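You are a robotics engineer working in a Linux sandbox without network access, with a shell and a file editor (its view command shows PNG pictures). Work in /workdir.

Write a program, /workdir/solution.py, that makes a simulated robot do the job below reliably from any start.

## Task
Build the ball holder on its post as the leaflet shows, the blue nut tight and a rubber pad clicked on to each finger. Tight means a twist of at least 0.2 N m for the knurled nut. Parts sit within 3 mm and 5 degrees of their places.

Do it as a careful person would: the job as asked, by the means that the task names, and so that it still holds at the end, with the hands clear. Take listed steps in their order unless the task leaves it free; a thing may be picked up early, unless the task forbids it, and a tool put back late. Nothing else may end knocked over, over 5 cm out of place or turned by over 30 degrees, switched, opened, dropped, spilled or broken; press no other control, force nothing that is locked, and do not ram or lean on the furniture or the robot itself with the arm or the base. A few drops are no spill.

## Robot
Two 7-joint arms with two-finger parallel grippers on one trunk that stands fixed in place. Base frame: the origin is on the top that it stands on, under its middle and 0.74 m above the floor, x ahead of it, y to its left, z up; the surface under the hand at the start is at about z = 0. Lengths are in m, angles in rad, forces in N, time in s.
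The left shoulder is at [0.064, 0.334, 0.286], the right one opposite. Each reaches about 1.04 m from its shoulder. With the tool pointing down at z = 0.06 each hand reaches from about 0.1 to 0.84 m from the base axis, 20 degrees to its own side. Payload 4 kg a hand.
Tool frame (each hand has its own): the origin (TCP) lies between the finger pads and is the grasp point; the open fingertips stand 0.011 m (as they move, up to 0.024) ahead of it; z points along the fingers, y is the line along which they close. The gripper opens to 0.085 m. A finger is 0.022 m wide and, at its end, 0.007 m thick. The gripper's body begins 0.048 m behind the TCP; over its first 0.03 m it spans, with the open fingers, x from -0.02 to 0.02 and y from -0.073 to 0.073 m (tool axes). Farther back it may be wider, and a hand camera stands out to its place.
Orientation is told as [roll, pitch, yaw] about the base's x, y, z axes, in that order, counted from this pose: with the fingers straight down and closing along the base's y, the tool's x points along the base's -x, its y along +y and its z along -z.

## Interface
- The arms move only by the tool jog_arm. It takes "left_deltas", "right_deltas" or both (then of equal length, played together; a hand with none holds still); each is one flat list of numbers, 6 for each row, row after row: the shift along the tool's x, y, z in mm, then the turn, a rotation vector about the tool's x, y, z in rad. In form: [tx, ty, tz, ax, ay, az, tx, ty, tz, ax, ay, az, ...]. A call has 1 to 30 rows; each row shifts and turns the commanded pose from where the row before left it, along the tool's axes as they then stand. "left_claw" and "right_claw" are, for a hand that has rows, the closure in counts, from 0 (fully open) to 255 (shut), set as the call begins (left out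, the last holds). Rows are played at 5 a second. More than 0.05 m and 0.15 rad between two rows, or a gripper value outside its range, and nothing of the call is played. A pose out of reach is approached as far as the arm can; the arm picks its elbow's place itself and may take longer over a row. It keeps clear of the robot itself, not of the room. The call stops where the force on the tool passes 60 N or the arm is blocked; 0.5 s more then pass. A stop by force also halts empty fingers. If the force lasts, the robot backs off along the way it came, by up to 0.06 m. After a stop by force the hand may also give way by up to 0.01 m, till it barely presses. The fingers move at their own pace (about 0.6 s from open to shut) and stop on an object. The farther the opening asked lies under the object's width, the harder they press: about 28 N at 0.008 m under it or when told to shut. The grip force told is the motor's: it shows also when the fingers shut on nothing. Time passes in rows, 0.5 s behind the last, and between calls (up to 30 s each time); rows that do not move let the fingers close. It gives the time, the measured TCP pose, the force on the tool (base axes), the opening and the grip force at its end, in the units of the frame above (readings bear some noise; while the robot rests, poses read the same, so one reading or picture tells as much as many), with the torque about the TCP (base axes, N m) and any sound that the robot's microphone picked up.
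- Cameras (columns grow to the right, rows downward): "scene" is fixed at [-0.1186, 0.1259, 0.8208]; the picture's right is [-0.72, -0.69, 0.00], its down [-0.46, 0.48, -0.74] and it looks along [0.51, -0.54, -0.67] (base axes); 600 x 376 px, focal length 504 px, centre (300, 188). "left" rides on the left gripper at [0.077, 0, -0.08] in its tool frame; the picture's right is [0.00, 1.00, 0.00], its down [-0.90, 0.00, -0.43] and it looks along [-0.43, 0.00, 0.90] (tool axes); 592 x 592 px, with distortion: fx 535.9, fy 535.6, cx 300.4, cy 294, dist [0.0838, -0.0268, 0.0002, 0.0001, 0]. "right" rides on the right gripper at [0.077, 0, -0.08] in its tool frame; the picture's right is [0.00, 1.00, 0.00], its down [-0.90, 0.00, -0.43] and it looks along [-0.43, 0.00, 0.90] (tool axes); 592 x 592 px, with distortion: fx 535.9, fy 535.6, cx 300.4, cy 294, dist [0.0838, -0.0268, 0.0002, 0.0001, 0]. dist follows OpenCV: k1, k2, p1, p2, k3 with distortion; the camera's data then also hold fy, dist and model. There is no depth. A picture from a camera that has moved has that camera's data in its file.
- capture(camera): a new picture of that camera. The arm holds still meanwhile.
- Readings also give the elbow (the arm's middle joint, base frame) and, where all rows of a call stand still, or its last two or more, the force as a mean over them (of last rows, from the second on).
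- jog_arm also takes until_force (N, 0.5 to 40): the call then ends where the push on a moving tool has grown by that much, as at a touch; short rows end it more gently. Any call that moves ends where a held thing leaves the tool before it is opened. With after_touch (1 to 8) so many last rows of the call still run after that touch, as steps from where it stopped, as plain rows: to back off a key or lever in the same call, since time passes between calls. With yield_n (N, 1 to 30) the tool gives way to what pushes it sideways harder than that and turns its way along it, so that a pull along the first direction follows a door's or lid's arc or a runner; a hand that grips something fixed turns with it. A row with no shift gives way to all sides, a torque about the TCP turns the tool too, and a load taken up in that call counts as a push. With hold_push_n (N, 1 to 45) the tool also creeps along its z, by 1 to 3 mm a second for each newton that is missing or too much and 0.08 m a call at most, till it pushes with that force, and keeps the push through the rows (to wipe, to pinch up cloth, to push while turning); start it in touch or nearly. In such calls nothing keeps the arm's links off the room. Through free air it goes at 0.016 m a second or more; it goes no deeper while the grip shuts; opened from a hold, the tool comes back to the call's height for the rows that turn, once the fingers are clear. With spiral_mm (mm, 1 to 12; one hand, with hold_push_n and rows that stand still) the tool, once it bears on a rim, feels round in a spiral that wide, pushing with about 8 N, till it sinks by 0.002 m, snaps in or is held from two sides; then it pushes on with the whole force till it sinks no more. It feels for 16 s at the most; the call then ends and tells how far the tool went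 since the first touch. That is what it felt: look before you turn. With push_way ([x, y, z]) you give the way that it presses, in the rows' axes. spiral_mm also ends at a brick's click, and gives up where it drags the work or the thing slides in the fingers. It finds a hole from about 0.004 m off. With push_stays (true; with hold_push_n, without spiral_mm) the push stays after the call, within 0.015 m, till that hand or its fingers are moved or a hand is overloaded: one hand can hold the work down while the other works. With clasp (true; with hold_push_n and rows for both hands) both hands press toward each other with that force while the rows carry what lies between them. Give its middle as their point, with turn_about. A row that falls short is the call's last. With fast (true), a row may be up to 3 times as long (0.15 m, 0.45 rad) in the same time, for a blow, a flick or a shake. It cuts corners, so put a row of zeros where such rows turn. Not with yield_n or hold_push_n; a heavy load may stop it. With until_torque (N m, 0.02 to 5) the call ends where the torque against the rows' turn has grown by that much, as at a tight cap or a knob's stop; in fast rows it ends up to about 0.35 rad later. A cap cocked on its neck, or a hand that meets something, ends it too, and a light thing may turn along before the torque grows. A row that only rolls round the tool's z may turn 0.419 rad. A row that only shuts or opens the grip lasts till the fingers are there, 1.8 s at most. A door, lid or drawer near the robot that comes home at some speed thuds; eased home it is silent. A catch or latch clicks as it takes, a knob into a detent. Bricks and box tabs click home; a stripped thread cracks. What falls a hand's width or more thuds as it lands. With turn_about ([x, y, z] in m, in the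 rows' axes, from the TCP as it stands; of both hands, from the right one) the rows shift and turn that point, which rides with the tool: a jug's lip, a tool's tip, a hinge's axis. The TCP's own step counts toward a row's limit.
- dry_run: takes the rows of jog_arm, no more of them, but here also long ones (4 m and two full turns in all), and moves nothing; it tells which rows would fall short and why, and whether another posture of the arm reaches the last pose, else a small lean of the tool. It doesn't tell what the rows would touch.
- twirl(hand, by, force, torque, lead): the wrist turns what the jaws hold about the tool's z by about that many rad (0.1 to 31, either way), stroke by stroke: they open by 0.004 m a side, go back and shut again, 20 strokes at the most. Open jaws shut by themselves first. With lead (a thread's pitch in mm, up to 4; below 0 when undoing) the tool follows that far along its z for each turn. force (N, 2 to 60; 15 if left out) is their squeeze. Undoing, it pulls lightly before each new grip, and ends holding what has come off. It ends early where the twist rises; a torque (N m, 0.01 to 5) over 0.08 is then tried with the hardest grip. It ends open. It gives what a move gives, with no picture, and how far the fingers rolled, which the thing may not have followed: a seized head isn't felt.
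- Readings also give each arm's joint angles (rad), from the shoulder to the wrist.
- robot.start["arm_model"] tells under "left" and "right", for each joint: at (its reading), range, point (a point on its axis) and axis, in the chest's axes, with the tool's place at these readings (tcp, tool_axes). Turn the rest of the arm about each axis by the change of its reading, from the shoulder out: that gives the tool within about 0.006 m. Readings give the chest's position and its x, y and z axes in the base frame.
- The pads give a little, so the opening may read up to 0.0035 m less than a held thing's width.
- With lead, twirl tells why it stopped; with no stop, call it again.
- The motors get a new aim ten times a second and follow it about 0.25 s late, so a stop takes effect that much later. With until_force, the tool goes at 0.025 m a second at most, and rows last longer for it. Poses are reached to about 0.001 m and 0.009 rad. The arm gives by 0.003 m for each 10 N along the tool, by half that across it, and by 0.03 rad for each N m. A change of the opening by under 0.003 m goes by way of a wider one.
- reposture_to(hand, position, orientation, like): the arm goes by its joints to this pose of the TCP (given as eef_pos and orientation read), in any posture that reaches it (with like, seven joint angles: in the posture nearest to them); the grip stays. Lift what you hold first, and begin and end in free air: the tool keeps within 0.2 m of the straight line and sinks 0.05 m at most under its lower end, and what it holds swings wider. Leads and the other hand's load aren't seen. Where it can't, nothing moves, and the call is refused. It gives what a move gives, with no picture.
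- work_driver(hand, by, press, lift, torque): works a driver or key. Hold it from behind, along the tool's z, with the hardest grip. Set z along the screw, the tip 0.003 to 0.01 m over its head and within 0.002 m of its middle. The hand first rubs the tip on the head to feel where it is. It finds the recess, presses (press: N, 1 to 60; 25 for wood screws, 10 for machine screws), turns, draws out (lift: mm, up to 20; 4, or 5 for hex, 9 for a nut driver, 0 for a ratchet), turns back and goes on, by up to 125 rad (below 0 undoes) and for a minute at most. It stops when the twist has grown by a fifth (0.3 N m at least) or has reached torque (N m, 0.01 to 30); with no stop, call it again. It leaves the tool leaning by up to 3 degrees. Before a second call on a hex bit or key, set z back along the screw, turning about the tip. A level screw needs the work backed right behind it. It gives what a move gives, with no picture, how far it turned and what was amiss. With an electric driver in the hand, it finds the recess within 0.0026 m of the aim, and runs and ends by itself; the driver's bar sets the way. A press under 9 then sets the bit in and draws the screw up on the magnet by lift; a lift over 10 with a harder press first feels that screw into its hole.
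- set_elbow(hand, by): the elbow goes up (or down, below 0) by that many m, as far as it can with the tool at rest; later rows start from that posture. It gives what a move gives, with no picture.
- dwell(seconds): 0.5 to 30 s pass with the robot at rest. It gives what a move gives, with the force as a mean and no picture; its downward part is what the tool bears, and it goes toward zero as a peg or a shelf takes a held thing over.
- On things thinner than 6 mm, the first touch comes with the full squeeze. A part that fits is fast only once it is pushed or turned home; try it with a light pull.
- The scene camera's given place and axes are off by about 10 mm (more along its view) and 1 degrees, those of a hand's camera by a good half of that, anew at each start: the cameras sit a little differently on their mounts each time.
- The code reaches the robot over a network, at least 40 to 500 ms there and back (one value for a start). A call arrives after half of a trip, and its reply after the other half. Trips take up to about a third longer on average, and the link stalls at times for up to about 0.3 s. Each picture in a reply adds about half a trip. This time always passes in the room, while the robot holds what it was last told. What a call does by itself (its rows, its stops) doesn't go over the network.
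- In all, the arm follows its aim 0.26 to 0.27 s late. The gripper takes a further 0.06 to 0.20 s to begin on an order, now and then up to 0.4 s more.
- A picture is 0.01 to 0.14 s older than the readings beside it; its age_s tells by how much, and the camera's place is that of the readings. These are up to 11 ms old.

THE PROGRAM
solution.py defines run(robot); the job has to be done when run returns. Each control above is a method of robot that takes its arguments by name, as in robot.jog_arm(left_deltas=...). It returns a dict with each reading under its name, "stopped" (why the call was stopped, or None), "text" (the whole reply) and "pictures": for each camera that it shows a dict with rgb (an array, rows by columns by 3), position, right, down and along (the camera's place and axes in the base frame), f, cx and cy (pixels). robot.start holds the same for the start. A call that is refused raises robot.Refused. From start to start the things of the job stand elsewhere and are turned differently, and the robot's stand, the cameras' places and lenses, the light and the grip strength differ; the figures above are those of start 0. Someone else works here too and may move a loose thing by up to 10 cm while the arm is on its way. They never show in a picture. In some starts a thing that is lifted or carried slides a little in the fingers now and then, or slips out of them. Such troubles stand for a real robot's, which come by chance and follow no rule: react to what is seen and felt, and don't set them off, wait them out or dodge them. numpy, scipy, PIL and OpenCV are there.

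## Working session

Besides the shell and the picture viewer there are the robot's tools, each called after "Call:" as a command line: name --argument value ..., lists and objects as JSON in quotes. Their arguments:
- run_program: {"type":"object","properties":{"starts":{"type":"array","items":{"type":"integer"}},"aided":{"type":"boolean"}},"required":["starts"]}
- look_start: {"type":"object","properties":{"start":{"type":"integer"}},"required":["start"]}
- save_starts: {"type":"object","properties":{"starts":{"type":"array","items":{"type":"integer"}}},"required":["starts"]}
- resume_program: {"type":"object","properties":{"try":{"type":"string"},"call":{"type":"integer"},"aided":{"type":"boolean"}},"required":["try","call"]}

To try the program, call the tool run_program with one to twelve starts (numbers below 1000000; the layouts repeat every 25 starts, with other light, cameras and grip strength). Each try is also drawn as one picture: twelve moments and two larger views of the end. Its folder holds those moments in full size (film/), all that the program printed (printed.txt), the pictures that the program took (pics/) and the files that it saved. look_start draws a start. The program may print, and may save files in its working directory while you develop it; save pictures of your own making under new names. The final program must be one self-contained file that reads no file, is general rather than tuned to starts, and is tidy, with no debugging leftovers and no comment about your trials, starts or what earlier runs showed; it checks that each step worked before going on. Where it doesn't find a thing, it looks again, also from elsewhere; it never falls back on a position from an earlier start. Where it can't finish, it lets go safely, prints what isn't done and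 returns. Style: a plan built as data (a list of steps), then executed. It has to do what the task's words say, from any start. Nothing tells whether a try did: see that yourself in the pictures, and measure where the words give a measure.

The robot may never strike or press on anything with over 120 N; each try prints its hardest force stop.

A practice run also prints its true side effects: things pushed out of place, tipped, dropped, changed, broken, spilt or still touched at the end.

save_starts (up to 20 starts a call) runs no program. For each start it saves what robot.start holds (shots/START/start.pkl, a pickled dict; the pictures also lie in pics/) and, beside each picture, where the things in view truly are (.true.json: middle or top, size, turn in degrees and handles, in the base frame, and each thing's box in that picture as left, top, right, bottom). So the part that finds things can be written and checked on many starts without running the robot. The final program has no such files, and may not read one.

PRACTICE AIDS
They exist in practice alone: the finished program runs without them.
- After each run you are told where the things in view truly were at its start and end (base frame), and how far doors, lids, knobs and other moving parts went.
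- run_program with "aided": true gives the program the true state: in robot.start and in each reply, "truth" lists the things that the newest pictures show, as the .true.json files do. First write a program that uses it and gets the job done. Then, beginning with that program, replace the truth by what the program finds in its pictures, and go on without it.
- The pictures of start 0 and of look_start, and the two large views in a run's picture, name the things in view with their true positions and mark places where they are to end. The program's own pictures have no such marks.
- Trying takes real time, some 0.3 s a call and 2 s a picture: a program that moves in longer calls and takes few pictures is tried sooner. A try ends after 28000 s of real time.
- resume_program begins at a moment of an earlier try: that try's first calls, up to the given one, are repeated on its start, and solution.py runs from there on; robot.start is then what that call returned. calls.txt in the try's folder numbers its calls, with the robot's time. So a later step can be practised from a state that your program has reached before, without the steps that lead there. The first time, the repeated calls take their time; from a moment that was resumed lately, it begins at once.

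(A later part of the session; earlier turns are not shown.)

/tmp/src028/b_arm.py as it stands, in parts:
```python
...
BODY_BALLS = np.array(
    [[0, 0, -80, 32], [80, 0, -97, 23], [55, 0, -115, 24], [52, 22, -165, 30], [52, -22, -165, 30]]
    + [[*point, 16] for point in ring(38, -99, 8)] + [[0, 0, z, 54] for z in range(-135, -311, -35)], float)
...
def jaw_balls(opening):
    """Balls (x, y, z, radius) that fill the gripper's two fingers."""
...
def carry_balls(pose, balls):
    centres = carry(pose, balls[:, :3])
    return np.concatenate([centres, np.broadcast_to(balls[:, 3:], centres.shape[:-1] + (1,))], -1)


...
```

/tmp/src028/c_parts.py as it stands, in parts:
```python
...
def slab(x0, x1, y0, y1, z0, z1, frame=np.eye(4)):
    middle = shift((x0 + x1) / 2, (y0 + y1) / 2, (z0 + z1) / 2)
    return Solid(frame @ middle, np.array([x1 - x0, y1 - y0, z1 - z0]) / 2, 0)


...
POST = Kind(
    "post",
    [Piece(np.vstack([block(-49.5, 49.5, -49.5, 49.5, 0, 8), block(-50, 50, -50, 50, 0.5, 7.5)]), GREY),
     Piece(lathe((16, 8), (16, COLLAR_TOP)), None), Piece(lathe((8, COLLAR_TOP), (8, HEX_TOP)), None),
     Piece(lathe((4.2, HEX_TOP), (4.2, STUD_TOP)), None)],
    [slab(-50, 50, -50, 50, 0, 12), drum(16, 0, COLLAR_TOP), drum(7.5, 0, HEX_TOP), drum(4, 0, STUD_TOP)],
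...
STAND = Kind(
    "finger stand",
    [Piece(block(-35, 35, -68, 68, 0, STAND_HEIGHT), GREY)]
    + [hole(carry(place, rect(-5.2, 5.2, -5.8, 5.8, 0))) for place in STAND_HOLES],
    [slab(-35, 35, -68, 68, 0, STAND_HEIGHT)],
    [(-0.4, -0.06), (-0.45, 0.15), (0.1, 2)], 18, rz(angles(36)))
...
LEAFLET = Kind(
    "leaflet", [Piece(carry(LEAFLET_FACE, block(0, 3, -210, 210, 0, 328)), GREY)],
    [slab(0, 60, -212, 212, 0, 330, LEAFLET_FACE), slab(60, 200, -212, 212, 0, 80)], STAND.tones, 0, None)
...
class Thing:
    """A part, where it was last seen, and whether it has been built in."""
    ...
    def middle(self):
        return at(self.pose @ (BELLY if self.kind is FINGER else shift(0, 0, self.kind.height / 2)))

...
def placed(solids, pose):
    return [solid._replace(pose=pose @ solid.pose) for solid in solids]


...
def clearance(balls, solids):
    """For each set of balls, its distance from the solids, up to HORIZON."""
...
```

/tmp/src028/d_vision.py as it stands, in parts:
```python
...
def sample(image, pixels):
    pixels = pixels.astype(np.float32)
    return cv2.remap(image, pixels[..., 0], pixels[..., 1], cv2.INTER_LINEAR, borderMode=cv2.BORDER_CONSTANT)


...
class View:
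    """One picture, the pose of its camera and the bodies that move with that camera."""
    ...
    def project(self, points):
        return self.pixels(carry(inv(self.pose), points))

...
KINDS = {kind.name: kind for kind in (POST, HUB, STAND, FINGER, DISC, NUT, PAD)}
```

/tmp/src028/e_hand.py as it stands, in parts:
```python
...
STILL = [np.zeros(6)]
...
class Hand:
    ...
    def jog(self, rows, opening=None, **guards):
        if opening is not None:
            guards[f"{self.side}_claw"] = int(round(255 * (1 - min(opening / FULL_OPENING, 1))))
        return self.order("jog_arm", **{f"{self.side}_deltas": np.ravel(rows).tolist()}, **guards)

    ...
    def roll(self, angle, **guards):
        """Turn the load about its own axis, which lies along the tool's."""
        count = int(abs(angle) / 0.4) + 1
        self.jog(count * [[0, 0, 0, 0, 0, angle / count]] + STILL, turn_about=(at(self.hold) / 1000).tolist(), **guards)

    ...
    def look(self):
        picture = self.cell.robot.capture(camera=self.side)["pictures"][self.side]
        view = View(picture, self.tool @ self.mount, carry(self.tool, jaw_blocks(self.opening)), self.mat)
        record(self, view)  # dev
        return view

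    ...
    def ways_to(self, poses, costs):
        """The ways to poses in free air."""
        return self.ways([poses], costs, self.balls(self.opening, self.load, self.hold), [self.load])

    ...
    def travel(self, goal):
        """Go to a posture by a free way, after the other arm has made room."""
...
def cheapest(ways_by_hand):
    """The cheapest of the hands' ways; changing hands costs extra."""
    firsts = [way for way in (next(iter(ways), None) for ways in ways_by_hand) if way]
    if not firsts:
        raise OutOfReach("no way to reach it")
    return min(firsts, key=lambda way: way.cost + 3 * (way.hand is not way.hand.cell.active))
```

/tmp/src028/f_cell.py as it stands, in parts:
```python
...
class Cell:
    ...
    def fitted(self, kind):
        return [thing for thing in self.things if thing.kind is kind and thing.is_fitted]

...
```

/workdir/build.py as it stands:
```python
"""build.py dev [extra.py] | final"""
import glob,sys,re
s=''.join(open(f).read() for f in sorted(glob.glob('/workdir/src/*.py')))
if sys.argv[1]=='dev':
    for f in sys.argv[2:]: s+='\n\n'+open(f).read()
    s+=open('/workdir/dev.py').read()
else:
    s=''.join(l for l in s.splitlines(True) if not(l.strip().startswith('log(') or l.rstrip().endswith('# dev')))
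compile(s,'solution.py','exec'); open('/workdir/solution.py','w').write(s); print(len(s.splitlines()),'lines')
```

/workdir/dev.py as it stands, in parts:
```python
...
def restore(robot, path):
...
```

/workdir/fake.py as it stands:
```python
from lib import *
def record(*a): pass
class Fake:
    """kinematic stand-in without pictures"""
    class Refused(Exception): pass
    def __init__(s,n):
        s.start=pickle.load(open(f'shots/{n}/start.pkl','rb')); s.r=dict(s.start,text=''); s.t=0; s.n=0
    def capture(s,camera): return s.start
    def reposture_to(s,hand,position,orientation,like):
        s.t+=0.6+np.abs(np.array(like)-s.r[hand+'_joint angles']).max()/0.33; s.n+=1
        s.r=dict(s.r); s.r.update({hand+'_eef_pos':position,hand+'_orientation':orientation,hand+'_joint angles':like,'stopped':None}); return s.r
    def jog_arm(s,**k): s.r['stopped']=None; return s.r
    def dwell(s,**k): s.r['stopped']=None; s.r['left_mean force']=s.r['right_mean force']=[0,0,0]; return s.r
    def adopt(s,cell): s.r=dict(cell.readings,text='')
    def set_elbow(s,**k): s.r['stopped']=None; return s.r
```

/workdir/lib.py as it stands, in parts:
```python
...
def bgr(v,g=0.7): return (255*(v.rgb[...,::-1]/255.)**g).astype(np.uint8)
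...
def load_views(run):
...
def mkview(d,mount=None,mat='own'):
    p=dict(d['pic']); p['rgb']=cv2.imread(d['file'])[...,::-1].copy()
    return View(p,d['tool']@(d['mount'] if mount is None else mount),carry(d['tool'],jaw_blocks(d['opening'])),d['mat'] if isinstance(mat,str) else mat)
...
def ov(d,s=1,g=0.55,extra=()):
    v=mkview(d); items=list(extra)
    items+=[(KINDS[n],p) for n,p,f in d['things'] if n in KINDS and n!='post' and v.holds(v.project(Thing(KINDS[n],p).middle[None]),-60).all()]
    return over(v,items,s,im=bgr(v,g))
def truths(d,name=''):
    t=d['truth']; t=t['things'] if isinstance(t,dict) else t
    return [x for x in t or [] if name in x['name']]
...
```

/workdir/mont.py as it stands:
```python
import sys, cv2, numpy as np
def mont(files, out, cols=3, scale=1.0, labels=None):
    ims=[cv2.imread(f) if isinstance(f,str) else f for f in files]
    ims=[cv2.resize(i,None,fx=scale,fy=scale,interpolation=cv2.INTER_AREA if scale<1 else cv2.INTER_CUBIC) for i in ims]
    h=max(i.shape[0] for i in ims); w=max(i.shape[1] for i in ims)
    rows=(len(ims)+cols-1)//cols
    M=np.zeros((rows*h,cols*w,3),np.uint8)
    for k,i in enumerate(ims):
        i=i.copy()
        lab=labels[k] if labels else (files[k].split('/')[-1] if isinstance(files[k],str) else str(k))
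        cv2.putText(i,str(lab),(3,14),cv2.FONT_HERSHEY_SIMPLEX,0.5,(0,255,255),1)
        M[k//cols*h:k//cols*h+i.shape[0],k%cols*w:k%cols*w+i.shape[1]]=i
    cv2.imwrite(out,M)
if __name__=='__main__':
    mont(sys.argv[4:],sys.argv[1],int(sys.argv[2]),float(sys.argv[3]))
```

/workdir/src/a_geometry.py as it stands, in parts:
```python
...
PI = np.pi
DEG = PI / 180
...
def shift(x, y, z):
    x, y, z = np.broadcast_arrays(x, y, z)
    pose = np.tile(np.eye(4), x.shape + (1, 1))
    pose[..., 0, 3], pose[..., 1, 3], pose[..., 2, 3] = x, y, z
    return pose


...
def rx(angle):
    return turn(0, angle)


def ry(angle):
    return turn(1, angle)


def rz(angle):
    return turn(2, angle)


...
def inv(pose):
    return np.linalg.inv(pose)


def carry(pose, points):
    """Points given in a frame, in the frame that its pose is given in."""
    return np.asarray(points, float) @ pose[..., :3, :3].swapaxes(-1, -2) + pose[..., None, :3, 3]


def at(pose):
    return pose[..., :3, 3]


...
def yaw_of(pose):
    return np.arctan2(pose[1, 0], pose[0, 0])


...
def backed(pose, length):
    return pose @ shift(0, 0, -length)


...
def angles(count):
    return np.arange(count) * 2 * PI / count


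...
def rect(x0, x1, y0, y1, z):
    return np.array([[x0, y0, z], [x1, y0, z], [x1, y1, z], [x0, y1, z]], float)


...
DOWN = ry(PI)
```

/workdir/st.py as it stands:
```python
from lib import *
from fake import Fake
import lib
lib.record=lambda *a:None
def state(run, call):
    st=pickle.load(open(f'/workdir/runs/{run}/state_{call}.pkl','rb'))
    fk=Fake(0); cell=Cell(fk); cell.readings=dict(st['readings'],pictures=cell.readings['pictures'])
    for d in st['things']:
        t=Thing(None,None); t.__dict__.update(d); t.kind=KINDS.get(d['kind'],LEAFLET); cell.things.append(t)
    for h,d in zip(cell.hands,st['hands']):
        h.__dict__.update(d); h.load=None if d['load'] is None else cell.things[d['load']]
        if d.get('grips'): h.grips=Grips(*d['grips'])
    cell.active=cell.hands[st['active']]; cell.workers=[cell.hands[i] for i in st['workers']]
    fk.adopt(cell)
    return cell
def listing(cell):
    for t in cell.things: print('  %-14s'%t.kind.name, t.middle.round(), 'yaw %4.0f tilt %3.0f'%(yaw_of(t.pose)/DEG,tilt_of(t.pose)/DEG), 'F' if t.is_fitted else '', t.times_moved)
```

View /workdir/view/a.png

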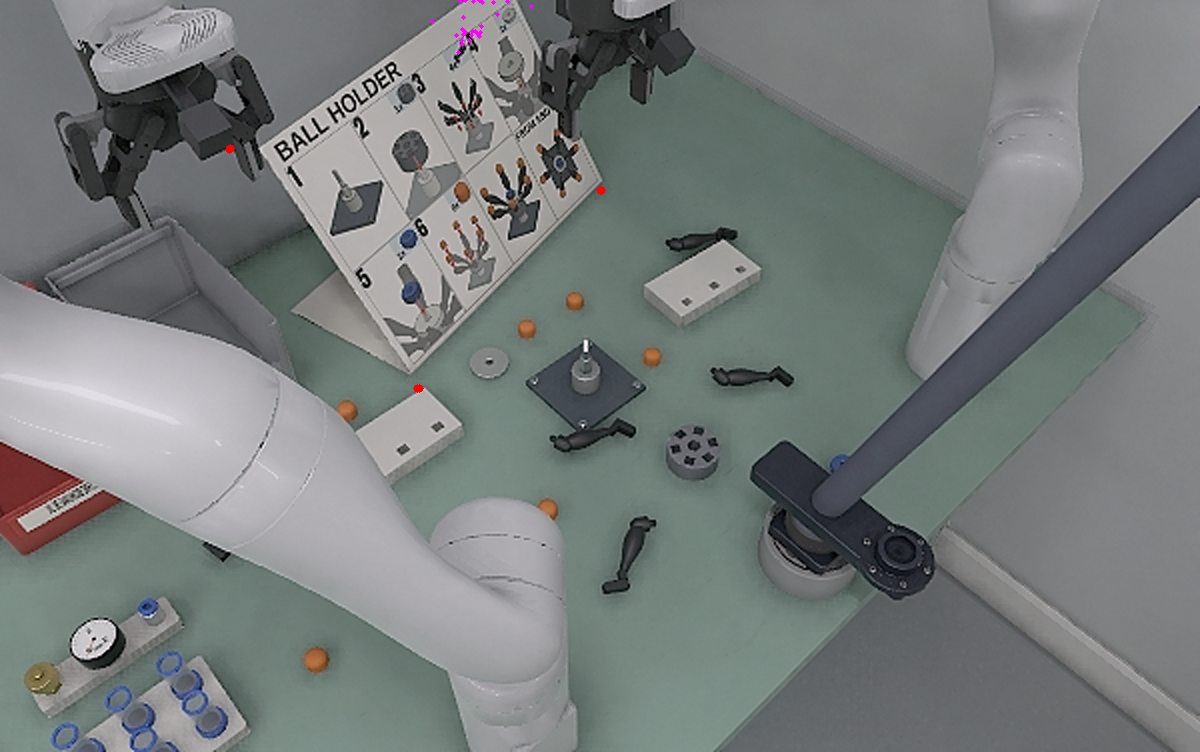

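```bash
cd /workdir && rm -f view/*; cat > t43.py <<'EOF'
from st import *
import re
ims=[]
for run in ('028_start23','028_start22','028_start16'):
    calls=sorted(int(re.findall(r'state_(\d+)',f)[0]) for f in glob.glob('runs/'+run+'/state_*.pkl'))
    cell=state(run,calls[2]); L=cell.fitted(LEAFLET)[0]
    top=carry(L.pose@ry(27*DEG),np.c_[np.zeros(21),np.linspace(-210,210,21),np.full(21,297)])
    best=[]
    for d in load_views(run):
        pose=d['tool']@d['mount']; c=carry(inv(pose),top); px=c[:,:2]/np.maximum(c[:,2:],1)*536+296
        best.append((((px>10)&(px<582)).all(1).sum()*(c[:,2].min()>120),d['call'],d))
    best.sort(key=lambda b:-b[0])
    for n,call,d in best[:2]:
        v=mkview(d); im=bgr(v)
        for lean,length,col in ((27,297,(0,0,255)),(36,328,(255,0,0))):
            t=np.linspace(0,1,40)[:,None]; R=rect(0,length,-210,210,0)[:,::-1]
            P=np.vstack([a+(b-a)*t for a,b in zip(R,np.roll(R,1,0))])
            for q in v.project(carry(L.pose@ry(lean*DEG),P)): cv2.circle(im,tuple(np.clip(q,-99,999).astype(int)),2,col,-1)
        ims.append(cv2.resize(im,(440,440))); print(run,call,n)
cv2.imwrite('view/a.png',np.vstack([np.hstack(ims[:3]),np.hstack(ims[3:6])]))
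EOF
python t43.py
```

```text
028_start23 7 0
028_start23 10 0
028_start22 433 7
028_start22 442 7
028_start16 6 0
028_start16 9 0
```

View /workdir/view/a.png

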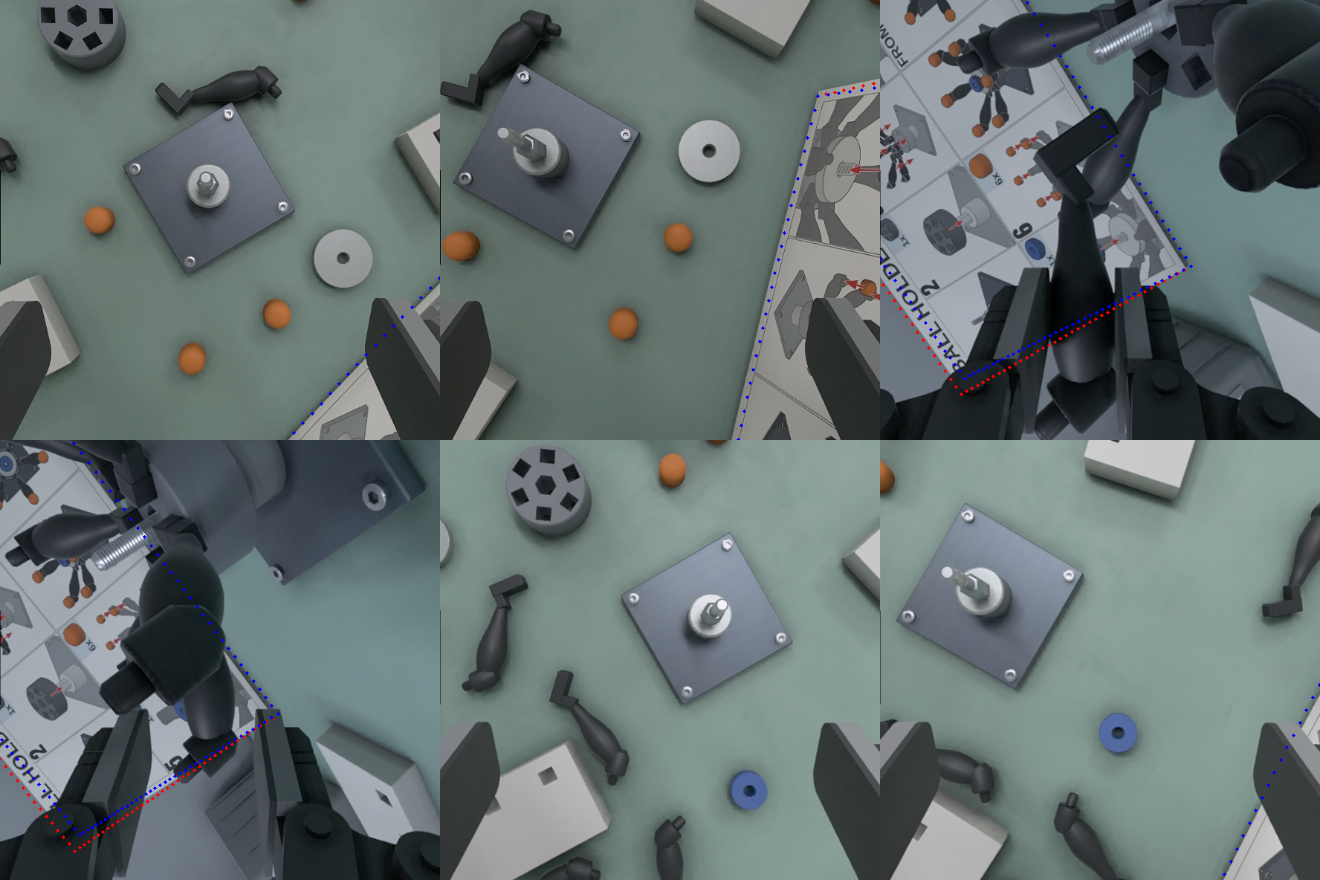

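```bash
cd /workdir && for s in "14 274" "14 281" "18 278" "23 215" "23 366"; do set -- $s; echo "== $s"; awk -v c=$2 '{n=substr($1,2)+0} n>=c-8 && n<=c' runs/028_start$1/log.txt | cut -c1-140 | tail -4; awk -v c=$2 '{n=substr($1,2)+0} n>=c-2 && n<=c' runs/028_start$1/trace.txt | sed 's/[a-z]* joints allow.*| stopped/stopped/; s/[a-z]* joints allow.*//' | cut -c1-230; done
```

```text
== 14 274
[268 512] confirm holder finger 0.81 0.67 [-0.3   0.02  0.12 -0.2  -1.01  0.3 ] E[ 0.3  0.2 -0.4  0.4 -1.2]
[272 519] take holder finger right [ 314.53 -134.52   10.6 ] 217.71 [ 0.36  0.46 -0.36  0.02 -0.   -0.  ] 10.06 38 E[-0.8 -0.1 -0.2  0.1  0.
[274 524] SETBACK put the six fingers in the hub Setback("the hand met something: stopped in row 2 (right hand): the force on the tool chang
[272 519.4] capture {'camera': 'right'}
[273 521.7] jog_arm {'right_deltas': [-0.8, 0.44, 29.76, -0.0, 0.01, -0.0, 3], 'right_claw': 163} -> [ 356.7 -131.1   65.1] w31.0 F[-0.6, 0.3, -0.7] M[-0.01, -0.02, 0.01] 
[274 524.1] jog_arm {'right_deltas': [-0.6, -0.93, 49.93, -0.0, -0.0, 0.0, 3], 'until_force': 5.0} -> [ 334.5 -134.    39.7] w31.0 F[-1.0, 0.4, 0.8] M[-0.01, 0.03, -0.02] stopped in row 2 (right hand): the force on the tool change
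== 14 281
[274 524] SETBACK put the six fingers in the hub Setback("the hand met something: stopped in row 2 (right hand): the force on the tool chang
[279 531] take holder finger right [ 314.4  -134.41   10.6 ] 218.94 [-0.04  0.05 -0.15  0.    0.   -0.  ] 8.71 38 E[-0.9 -0.1 -0.1  0.1  0.2
[281 536] SETBACK put the six fingers in the hub Setback("the hand met something: stopped in row 2 (right hand): the force on the tool chang
[279 530.9] capture {'camera': 'right'}
[280 533.7] jog_arm {'right_deltas': [-0.04, -0.08, 30.42, 0.0, -0.0, -0.0, 3], 'right_claw': 163} -> [ 356.6 -131.7   64.1] w30.2 F[-0.1, -0.4, 0.0] M[-0.03, -0.02, 0.01] 
[281 536.1] jog_arm {'right_deltas': [0.0, -0.21, 49.16, 0.0, -0.0, -0.0, 3], 'until_force': 5.0} -> [ 334.3 -133.8   39.5] w30.2 F[-0.3, -0.2, 1.4] M[0.0, 0.04, -0.02] stopped in row 2 (right hand): the force on the tool changed 
== 18 278
[273 556] confirm holder finger 0.71 0.77 [-0.1   0.37  0.55  0.18 -0.27  0.81] E[ 0.7  0.  -0.4  0.7 -0.5]
[273 556] == snapshot holder finger
[276 564] take holder finger right [ 434.6 -350.3   10.6] 183.89 [ 0.72 -0.86  0.1  -0.03 -0.    0.01] 9.04 78 E[-0.4 -0.7  0.4 -0.1  2.7]
[278 570] SETBACK put the six fingers in the hub Setback("the hand met something: stopped in row 2 (right hand): the force on the tool chang
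[276 564.5] capture {'camera': 'right'}
[277 567.5] jog_arm {'right_deltas': [-2.06, -0.58, 29.61, 0.0, 0.03, -0.0, 3], 'right_claw': 196} -> [ 469.5 -320.4   74.8] w19.8 F[0.6, -0.4, 0.2] M[-0.01, -0.02, 0.01] 
[278 570.2] jog_arm {'right_deltas': [-0.25, -0.21, 49.73, 0.0, -0.0, 0.0, 3], 'until_force': 5.0} -> [ 465.6 -309.7   38.1] w19.8 F[0.7, 0.4, 0.4] M[0.04, 0.02, -0.04] stopped in row 2 (right hand): the force on the tool changed 
== 23 215
[209 397] confirm holder finger 0.63 1.00 [-0.5  -0.18  0.59 -0.13  0.65 -1.42] E[ 0.7 -0.3  0.1 -0.2  0.5]
[209 397] == snapshot holder finger
[213 406] take holder finger right [ 199.78 -118.47   10.6 ] 206.00 [ 0.15 -3.68 -0.77 -0.07 -0.01  0.04] 10.19 34 E[-0.9 -0.3  0.2  0.   0.
[215 411] SETBACK put the six fingers in the hub Setback("the hand met something: stopped in row 4 (right hand): the force on the tool chang
[213 406.3] capture {'camera': 'right'}
[214 408.3] jog_arm {'right_deltas': [6.85, 0.43, 30.46, 0.0, -0.07, -0.01, 3], 'right_claw': 163} -> [ 227.9 -108.    76.5] w30.5 F[0.7, -0.3, -0.6] M[-0.03, 0.01, 0.01] 
[215 411.4] jog_arm {'right_deltas': [-0.51, 0.88, 51.19, 0.0, -0.0, 0.0, 4], 'until_force': 5.0} -> [ 204.8 -118.8   30.2] w30.5 F[-0.2, 0.2, 0.7] M[0.0, -0.03, 0.03] stopped in row 4 (right hand): the force on the tool changed b
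== 23 366
[364 807] take holder finger left [254.93 330.22  10.6 ] 203.53 [-0.17 -1.05 -0.64  0.01 -0.    0.03] 12.91 34 E[-0.2 -0.   0.2 -0.3  0.6]
[366 812] SETBACK put the six fingers in the hub Setback("the hand met something: stopped in row 4 (left hand): the force on the tool change
[364 807.0] capture {'camera': 'left'}
[365 809.2] jog_arm {'left_deltas': [1.87, 0.51, 30.5, 0.0, -0.02, -0.0, 3], 'left_claw': 163} -> [268.9 354.9  76. ] w30.7 F[0.1, 1.0, 0.1] M[0.01, 0.01, 0.02] 
[366 812.3] jog_arm {'left_deltas': [0.24, -2.17, 50.04, 0.0, 0.0, -0.0, 4], 'until_force': 5.0} -> [262.2 334.   30.3] w30.7 F[0.0, 0.0, 0.0] M[0.0, 0.01, 0.01] stopped in row 4 (left hand): the force on the tool changed by as mu
```

```bash
cd /workdir && rm -f view/*; cat t29.py | head -12; cat > t44.py <<'EOF'
from st import *
ims=[]
for run,calls in (('028_start14',(272,277,285)),('028_start18',(276,281,284))):
    V=load_views(run)
    for c in calls:
        d=min(V,key=lambda d:abs(d['call']-c)); print(run,d['call'],at(d['tool']),d['tool'][:3,2],d['tool'][:3,0])
        ims.append(cv2.resize(ov(d),(440,440)))
cv2.imwrite('view/a.png',np.vstack([np.hstack(ims[:3]),np.hstack(ims[3:6])]))
for run,c in (('028_start14',(0,260)),('028_start18',(0,273))):
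    import re
    calls=sorted(int(re.findall(r'state_(\d+)',f)[0]) for f in glob.glob('runs/'+run+'/state_*.pkl'))
    cell=state(run,max(x for x in calls if x<=c[1])); print(run,[(t.kind.name,t.middle.round()[:2].tolist(),round(yaw_of(t.pose)/DEG)) for t in cell.things if t.kind in (STAND,LEAFLET,POST)])
EOF
python t44.py
```

```text
from lib import *
run=sys.argv[1]; D=bycall(run); ks=sorted(D)
ims=[]
for c in map(int,sys.argv[2:]):
    k=min(ks,key=lambda k:abs(k-c)); ims.append(ov(D[k],1,0.6)); print(k,end=' ')
mont(ims,'view/a.png',3,0.8)
028_start14 272 [ 376.1 -131.3   87.8] [-0.65 -0.04 -0.76] [-0.76 -0.04  0.65]
028_start14 279 [ 377.3 -130.6   87.5] [-0.66 -0.04 -0.75] [-0.75 -0.04  0.67]
028_start14 286 [ 377.4 -130.6   87.1] [-0.66 -0.04 -0.75] [-0.74 -0.04  0.67]
028_start18 276 [ 472.  -326.5  104. ] [-0.09  0.26 -0.96] [-0.31  0.91  0.27]
028_start18 283 [ 472.  -329.3  103.7] [-0.1   0.29 -0.95] [-0.3  0.9  0.3]
028_start18 283 [ 472.  -329.3  103.7] [-0.1   0.29 -0.95] [-0.3  0.9  0.3]
028_start14 [('post', [315.0, -480.0], 0), ('leaflet', [550.0, -496.0], 7), ('finger stand', [359.0, -226.0], 7), ('finger stand', [388.0, -710.0], -2)]
028_start18 [('post', [265.0, -130.0], 0), ('leaflet', [510.0, -165.0], 0), ('finger stand', [340.0, 85.0], 0), ('finger stand', [404.0, -272.0], -16)]
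```

View /workdir/view/a.png

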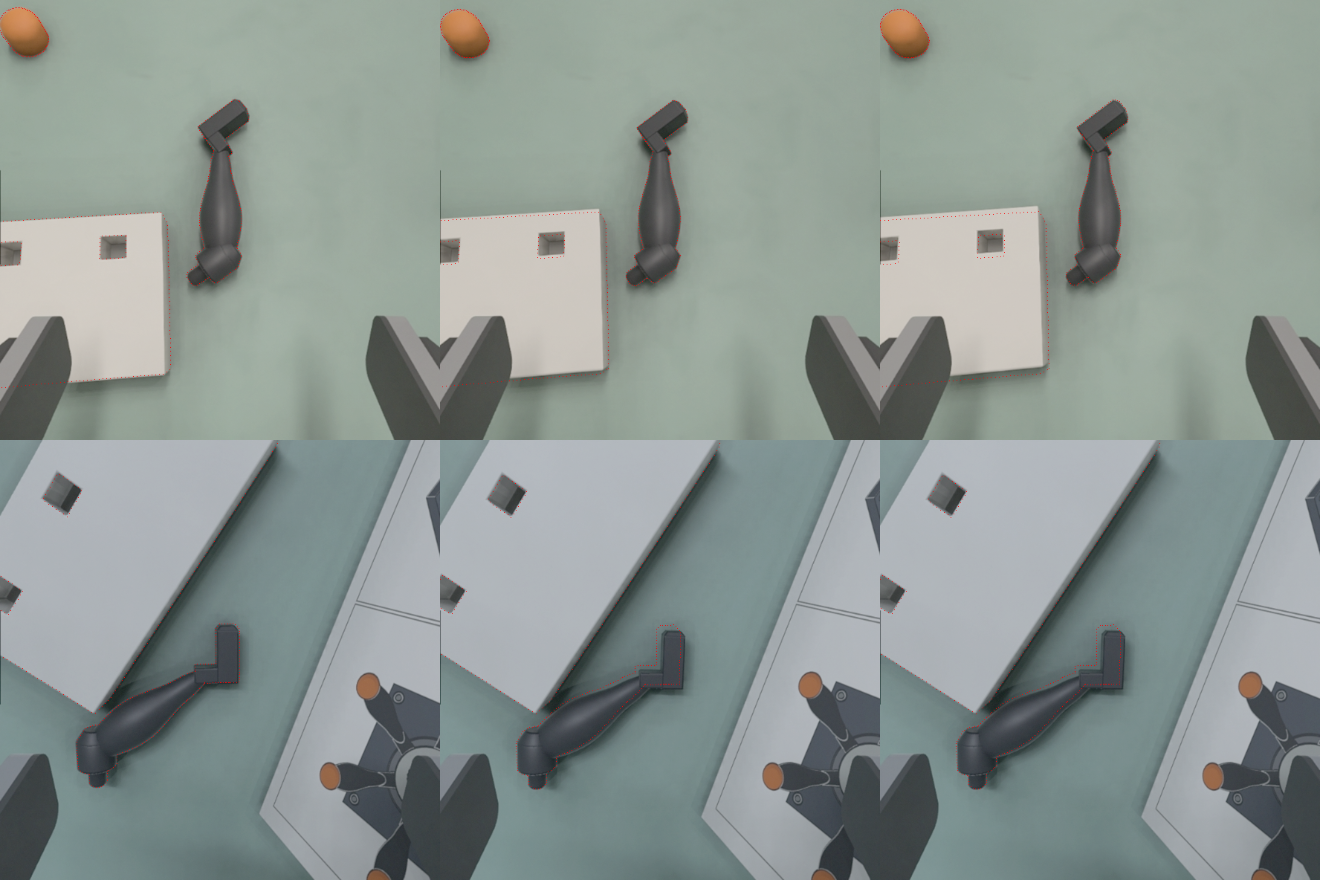

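```bash
cd /workdir && cat > t44.py <<'EOF'
from st import *
for run,c,stop,op in (('028_start14',272,(334.5,-134,39.7),31),('028_start18',276,(465.6,-309.7,38.1),19.8)):
    V=load_views(run); i=min(range(len(V)),key=lambda i:abs(V[i]['call']-c)); d=V[i]; nx=V[i+1]
    things=[Thing(KINDS.get(n,LEAFLET),p) for n,p,f in nx['things']]
    tool=d['tool'].copy(); tool[:3,3]=stop
    balls=np.vstack([BODY_BALLS,jaw_balls(op)])
    for t in things:
        for more in (0,3,8,15):
            B=carry_balls(backed(tool,-more),balls); r=np.array([clearance(b[None],t.solids) for b in B])
            if r.min()<25: print(run,t.kind.name,t.middle.round(1),more,r.min().round(1),balls[r.argmin()])
    print([(x['name'],x['centre'],x['yaw']) for x in truths(d,'stand')])
    L=[t for t in things if t.kind is LEAFLET][0]
    B=carry_balls(tool,balls); S=placed([slab(0,150,-212,212,0,302,ry(27*DEG))],L.pose); r=np.array([clearance(b[None],S) for b in B]); print('true leaflet',r.min(),balls[r.argmin()])
EOF
python t44.py
```

```text
028_start14 finger stand [ 359.1 -225.6    9. ] 0 3.3 [ -7.5 -19.2  18.7   3.7]
028_start14 finger stand [ 359.1 -225.6    9. ] 3 3.4 [ -7.5 -19.2  11.7   3.7]
028_start14 finger stand [ 359.1 -225.6    9. ] 8 3.4 [ -7.5 -19.2  11.7   3.7]
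028_start14 finger stand [ 359.1 -225.6    9. ] 15 2.7 [ -5.  -25.5 -11.3   9. ]
028_start14 holder finger [ 314.5 -134.5   10.6] 0 5.4 [-10.   16.5  22.7   1. ]
028_start14 holder finger [ 314.5 -134.5   10.6] 3 4.9 [-10.   16.5  22.7   1. ]
028_start14 holder finger [ 314.5 -134.5   10.6] 8 4.8 [-10.   16.5  22.7   1. ]
028_start14 holder finger [ 314.5 -134.5   10.6] 15 4.8 [ 0.  16.5 22.7  1. ]
[('finger stand', [0.36, -0.225, 0.011], -83.0)]
true leaflet 40.0 [  0.   0. -80.  32.]
028_start18 finger stand [ 404.3 -272.4    9. ] 0 11.0 [ 10.   -15.9   23.45   1.  ]
028_start18 finger stand [ 404.3 -272.4    9. ] 3 10.5 [ 10.   -15.9   23.45   1.  ]
028_start18 finger stand [ 404.3 -272.4    9. ] 8 9.8 [ 10.   -15.9   23.45   1.  ]
028_start18 finger stand [ 404.3 -272.4    9. ] 15 8.7 [ 10.   -15.9   23.45   1.  ]
028_start18 holder finger [ 434.6 -350.3   10.6] 0 -0.1 [-10.   -10.9   23.45   1.  ]
028_start18 holder finger [ 434.6 -350.3   10.6] 3 -0.4 [ -7.5  -13.6   19.45   3.7 ]
028_start18 holder finger [ 434.6 -350.3   10.6] 8 0.2 [ -7.5  -13.6   19.45   3.7 ]
028_start18 holder finger [ 434.6 -350.3   10.6] 15 0.2 [ -7.5  -13.6   12.45   3.7 ]
[('finger stand', [0.405, -0.272, 0.011], -106.0)]
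true leaflet 23.286740727898177 [  0.  53. -73.  16.]
```

```bash
cd /workdir && cat > x5.py <<'EOF'
def run(robot):
    cv2.setNumThreads(1)
    cell, name = restore(robot, '/workdir/runs/025_start6/state_59.pkl')
    right, left = cell.hands
    way = cheapest([left.ways_to(shift(330, 60, 330)[None] @ rz(PI / 2) @ DOWN, np.zeros(1))])
    left.travel(way.posture); left.jog(STILL, 30); left.rest = left.posture
    for side in (0, 0.7):
        target = at(left.tool @ shift(0, 0, -15))
        cams = shift(*target) @ rz(side) @ rx(-PI / 2) @ rz(angles(12)) @ shift(0, 0, -230)
        way = cheapest([right.ways_to(cams @ inv(right.mount), np.zeros(12))])
        right.travel(way.posture); right.jog(STILL, 85)
        view = right.look()
        pickle.dump((view.pose, view.rgb, view.focal, view.centre, view.lens, left.tool, left.opening), open('grip%d.pkl' % (side > 0), 'wb'))
EOF
python build.py dev x5.py
```

```text
1987 lines
```

Call:
resume_program --try "025_start6" --call 59 --aided true

```text
start 6: the program ran to its end; ended at 109 s after 11 calls; force stops 0; side effects: none; picture: runs/029_start6/film.png
truly, at the start (base frame, m): holder hub middle [0.287, 0.218, 0.013], turned 146.0 degrees; holder finger middle [0.178, 0.143, 0.009], turned -56.0 degrees; holder finger middle [0.458, -0.099, 0.01], turned 155.0 degrees; holder finger middle [0.169, -0.064, 0.01], turned -162.0 degrees; holder finger middle [0.266, -0.423, 0.01], turned -113.0 degrees; holder finger middle [0.307, -0.2, 0.009], turned -25.0 degrees; holder finger middle [0.183, -0.141, 0.011], turned -92.0 degrees; clamp disc middle [0.157, -0.023, 0.004], turned -110.0 degrees; knurled nut middle [0.362, -0.041, 0.008], turned 9.0 degrees; rubber pad middle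 [0.192, -0.23, 0.009], turned -85.0 degrees; rubber pad middle [0.37, -0.122, 0.009], turned 32.0 degrees; rubber pad middle [0.263, -0.036, 0.009], turned -22.0 degrees; rubber pad middle [0.382, -0.221, 0.009], turned -96.0 degrees; rubber pad middle [0.143, -0.247, 0.009], turned -58.0 degrees; rubber pad middle [0.249, -0.224, 0.009], turned 37.0 degrees; parts bin middle [0.59, 0.195, 0.063], turned -88.0 degrees
truly, at the end (base frame, m): holder hub middle [0.287, 0.218, 0.013], turned 146.0 degrees; holder finger middle [0.178, 0.143, 0.009], turned -56.0 degrees; holder finger middle [0.458, -0.099, 0.01], turned 155.0 degrees; holder finger middle [0.169, -0.064, 0.01], turned -162.0 degrees; holder finger middle [0.266, -0.423, 0.01], turned -113.0 degrees; holder finger middle [0.307, -0.2, 0.009], turned -25.0 degrees; holder finger middle [0.183, -0.141, 0.011], turned -92.0 degrees; clamp disc middle [0.157, -0.023, 0.004], turned -110.0 degrees; knurled nut middle [0.362, -0.041, 0.008], turned 9.0 degrees; rubber pad middle [0.192, -0.23, 0.009], turned -85.0 degrees; rubber pad middle [0.37, -0.122, 0.009], turned 32.0 degrees; rubber pad middle [0.263, -0.036, 0.009], turned -22.0 degrees; rubber pad middle [0.382, -0.221, 0.009], turned -96.0 degrees; rubber pad middle [0.143, -0.247, 0.009], turned -58.0 degrees; rubber pad middle [0.249, -0.224, 0.009], turned 37.0 degrees; finger stand middle [0.34, 0.085, 0.011], turned -90.0 degrees
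t 109.3 cpu 0 calls 70
```

```bash
cd /workdir && rm -f view/*; cat > t45.py <<'EOF'
from lib import *
ims=[]
for k in (0,1):
    pose,rgb,focal,centre,lens,tool,op=pickle.load(open(f'runs/029_start6/grip{k}.pkl','rb'))
    v=View(dict(rgb=rgb,f=focal[0],fy=focal[1],cx=centre[0],cy=centre[1],dist=lens),pose)
    print(op,at(inv(tool)@pose))
    s=4.5; y,z=np.meshgrid(np.arange(-75,75,1/s),np.arange(-110,35,1/s))
    side=np.sign(at(inv(tool)@pose)[0])
    P=np.dstack([np.full(y.shape,11*side),y,z])
    im=(255*(sample(rgb,v.project(carry(tool,P)))[...,::-1]/255.)**0.5).astype(np.uint8).copy()
    if k==0:
      for x,yy,zz,r in jaw_balls(op):
        if yy>0: cv2.circle(im,(int((yy+75)*s),int((zz+110)*s)),int(r*s),(0,0,255),1)
    ims.append(im)
cv2.imwrite('view/a.png',np.hstack(ims))
EOF
python t45.py
```

```text
30.200000000000003 [229.92  -0.11 -15.24]
30.200000000000003 [ 175.88 -148.    -14.39]
```

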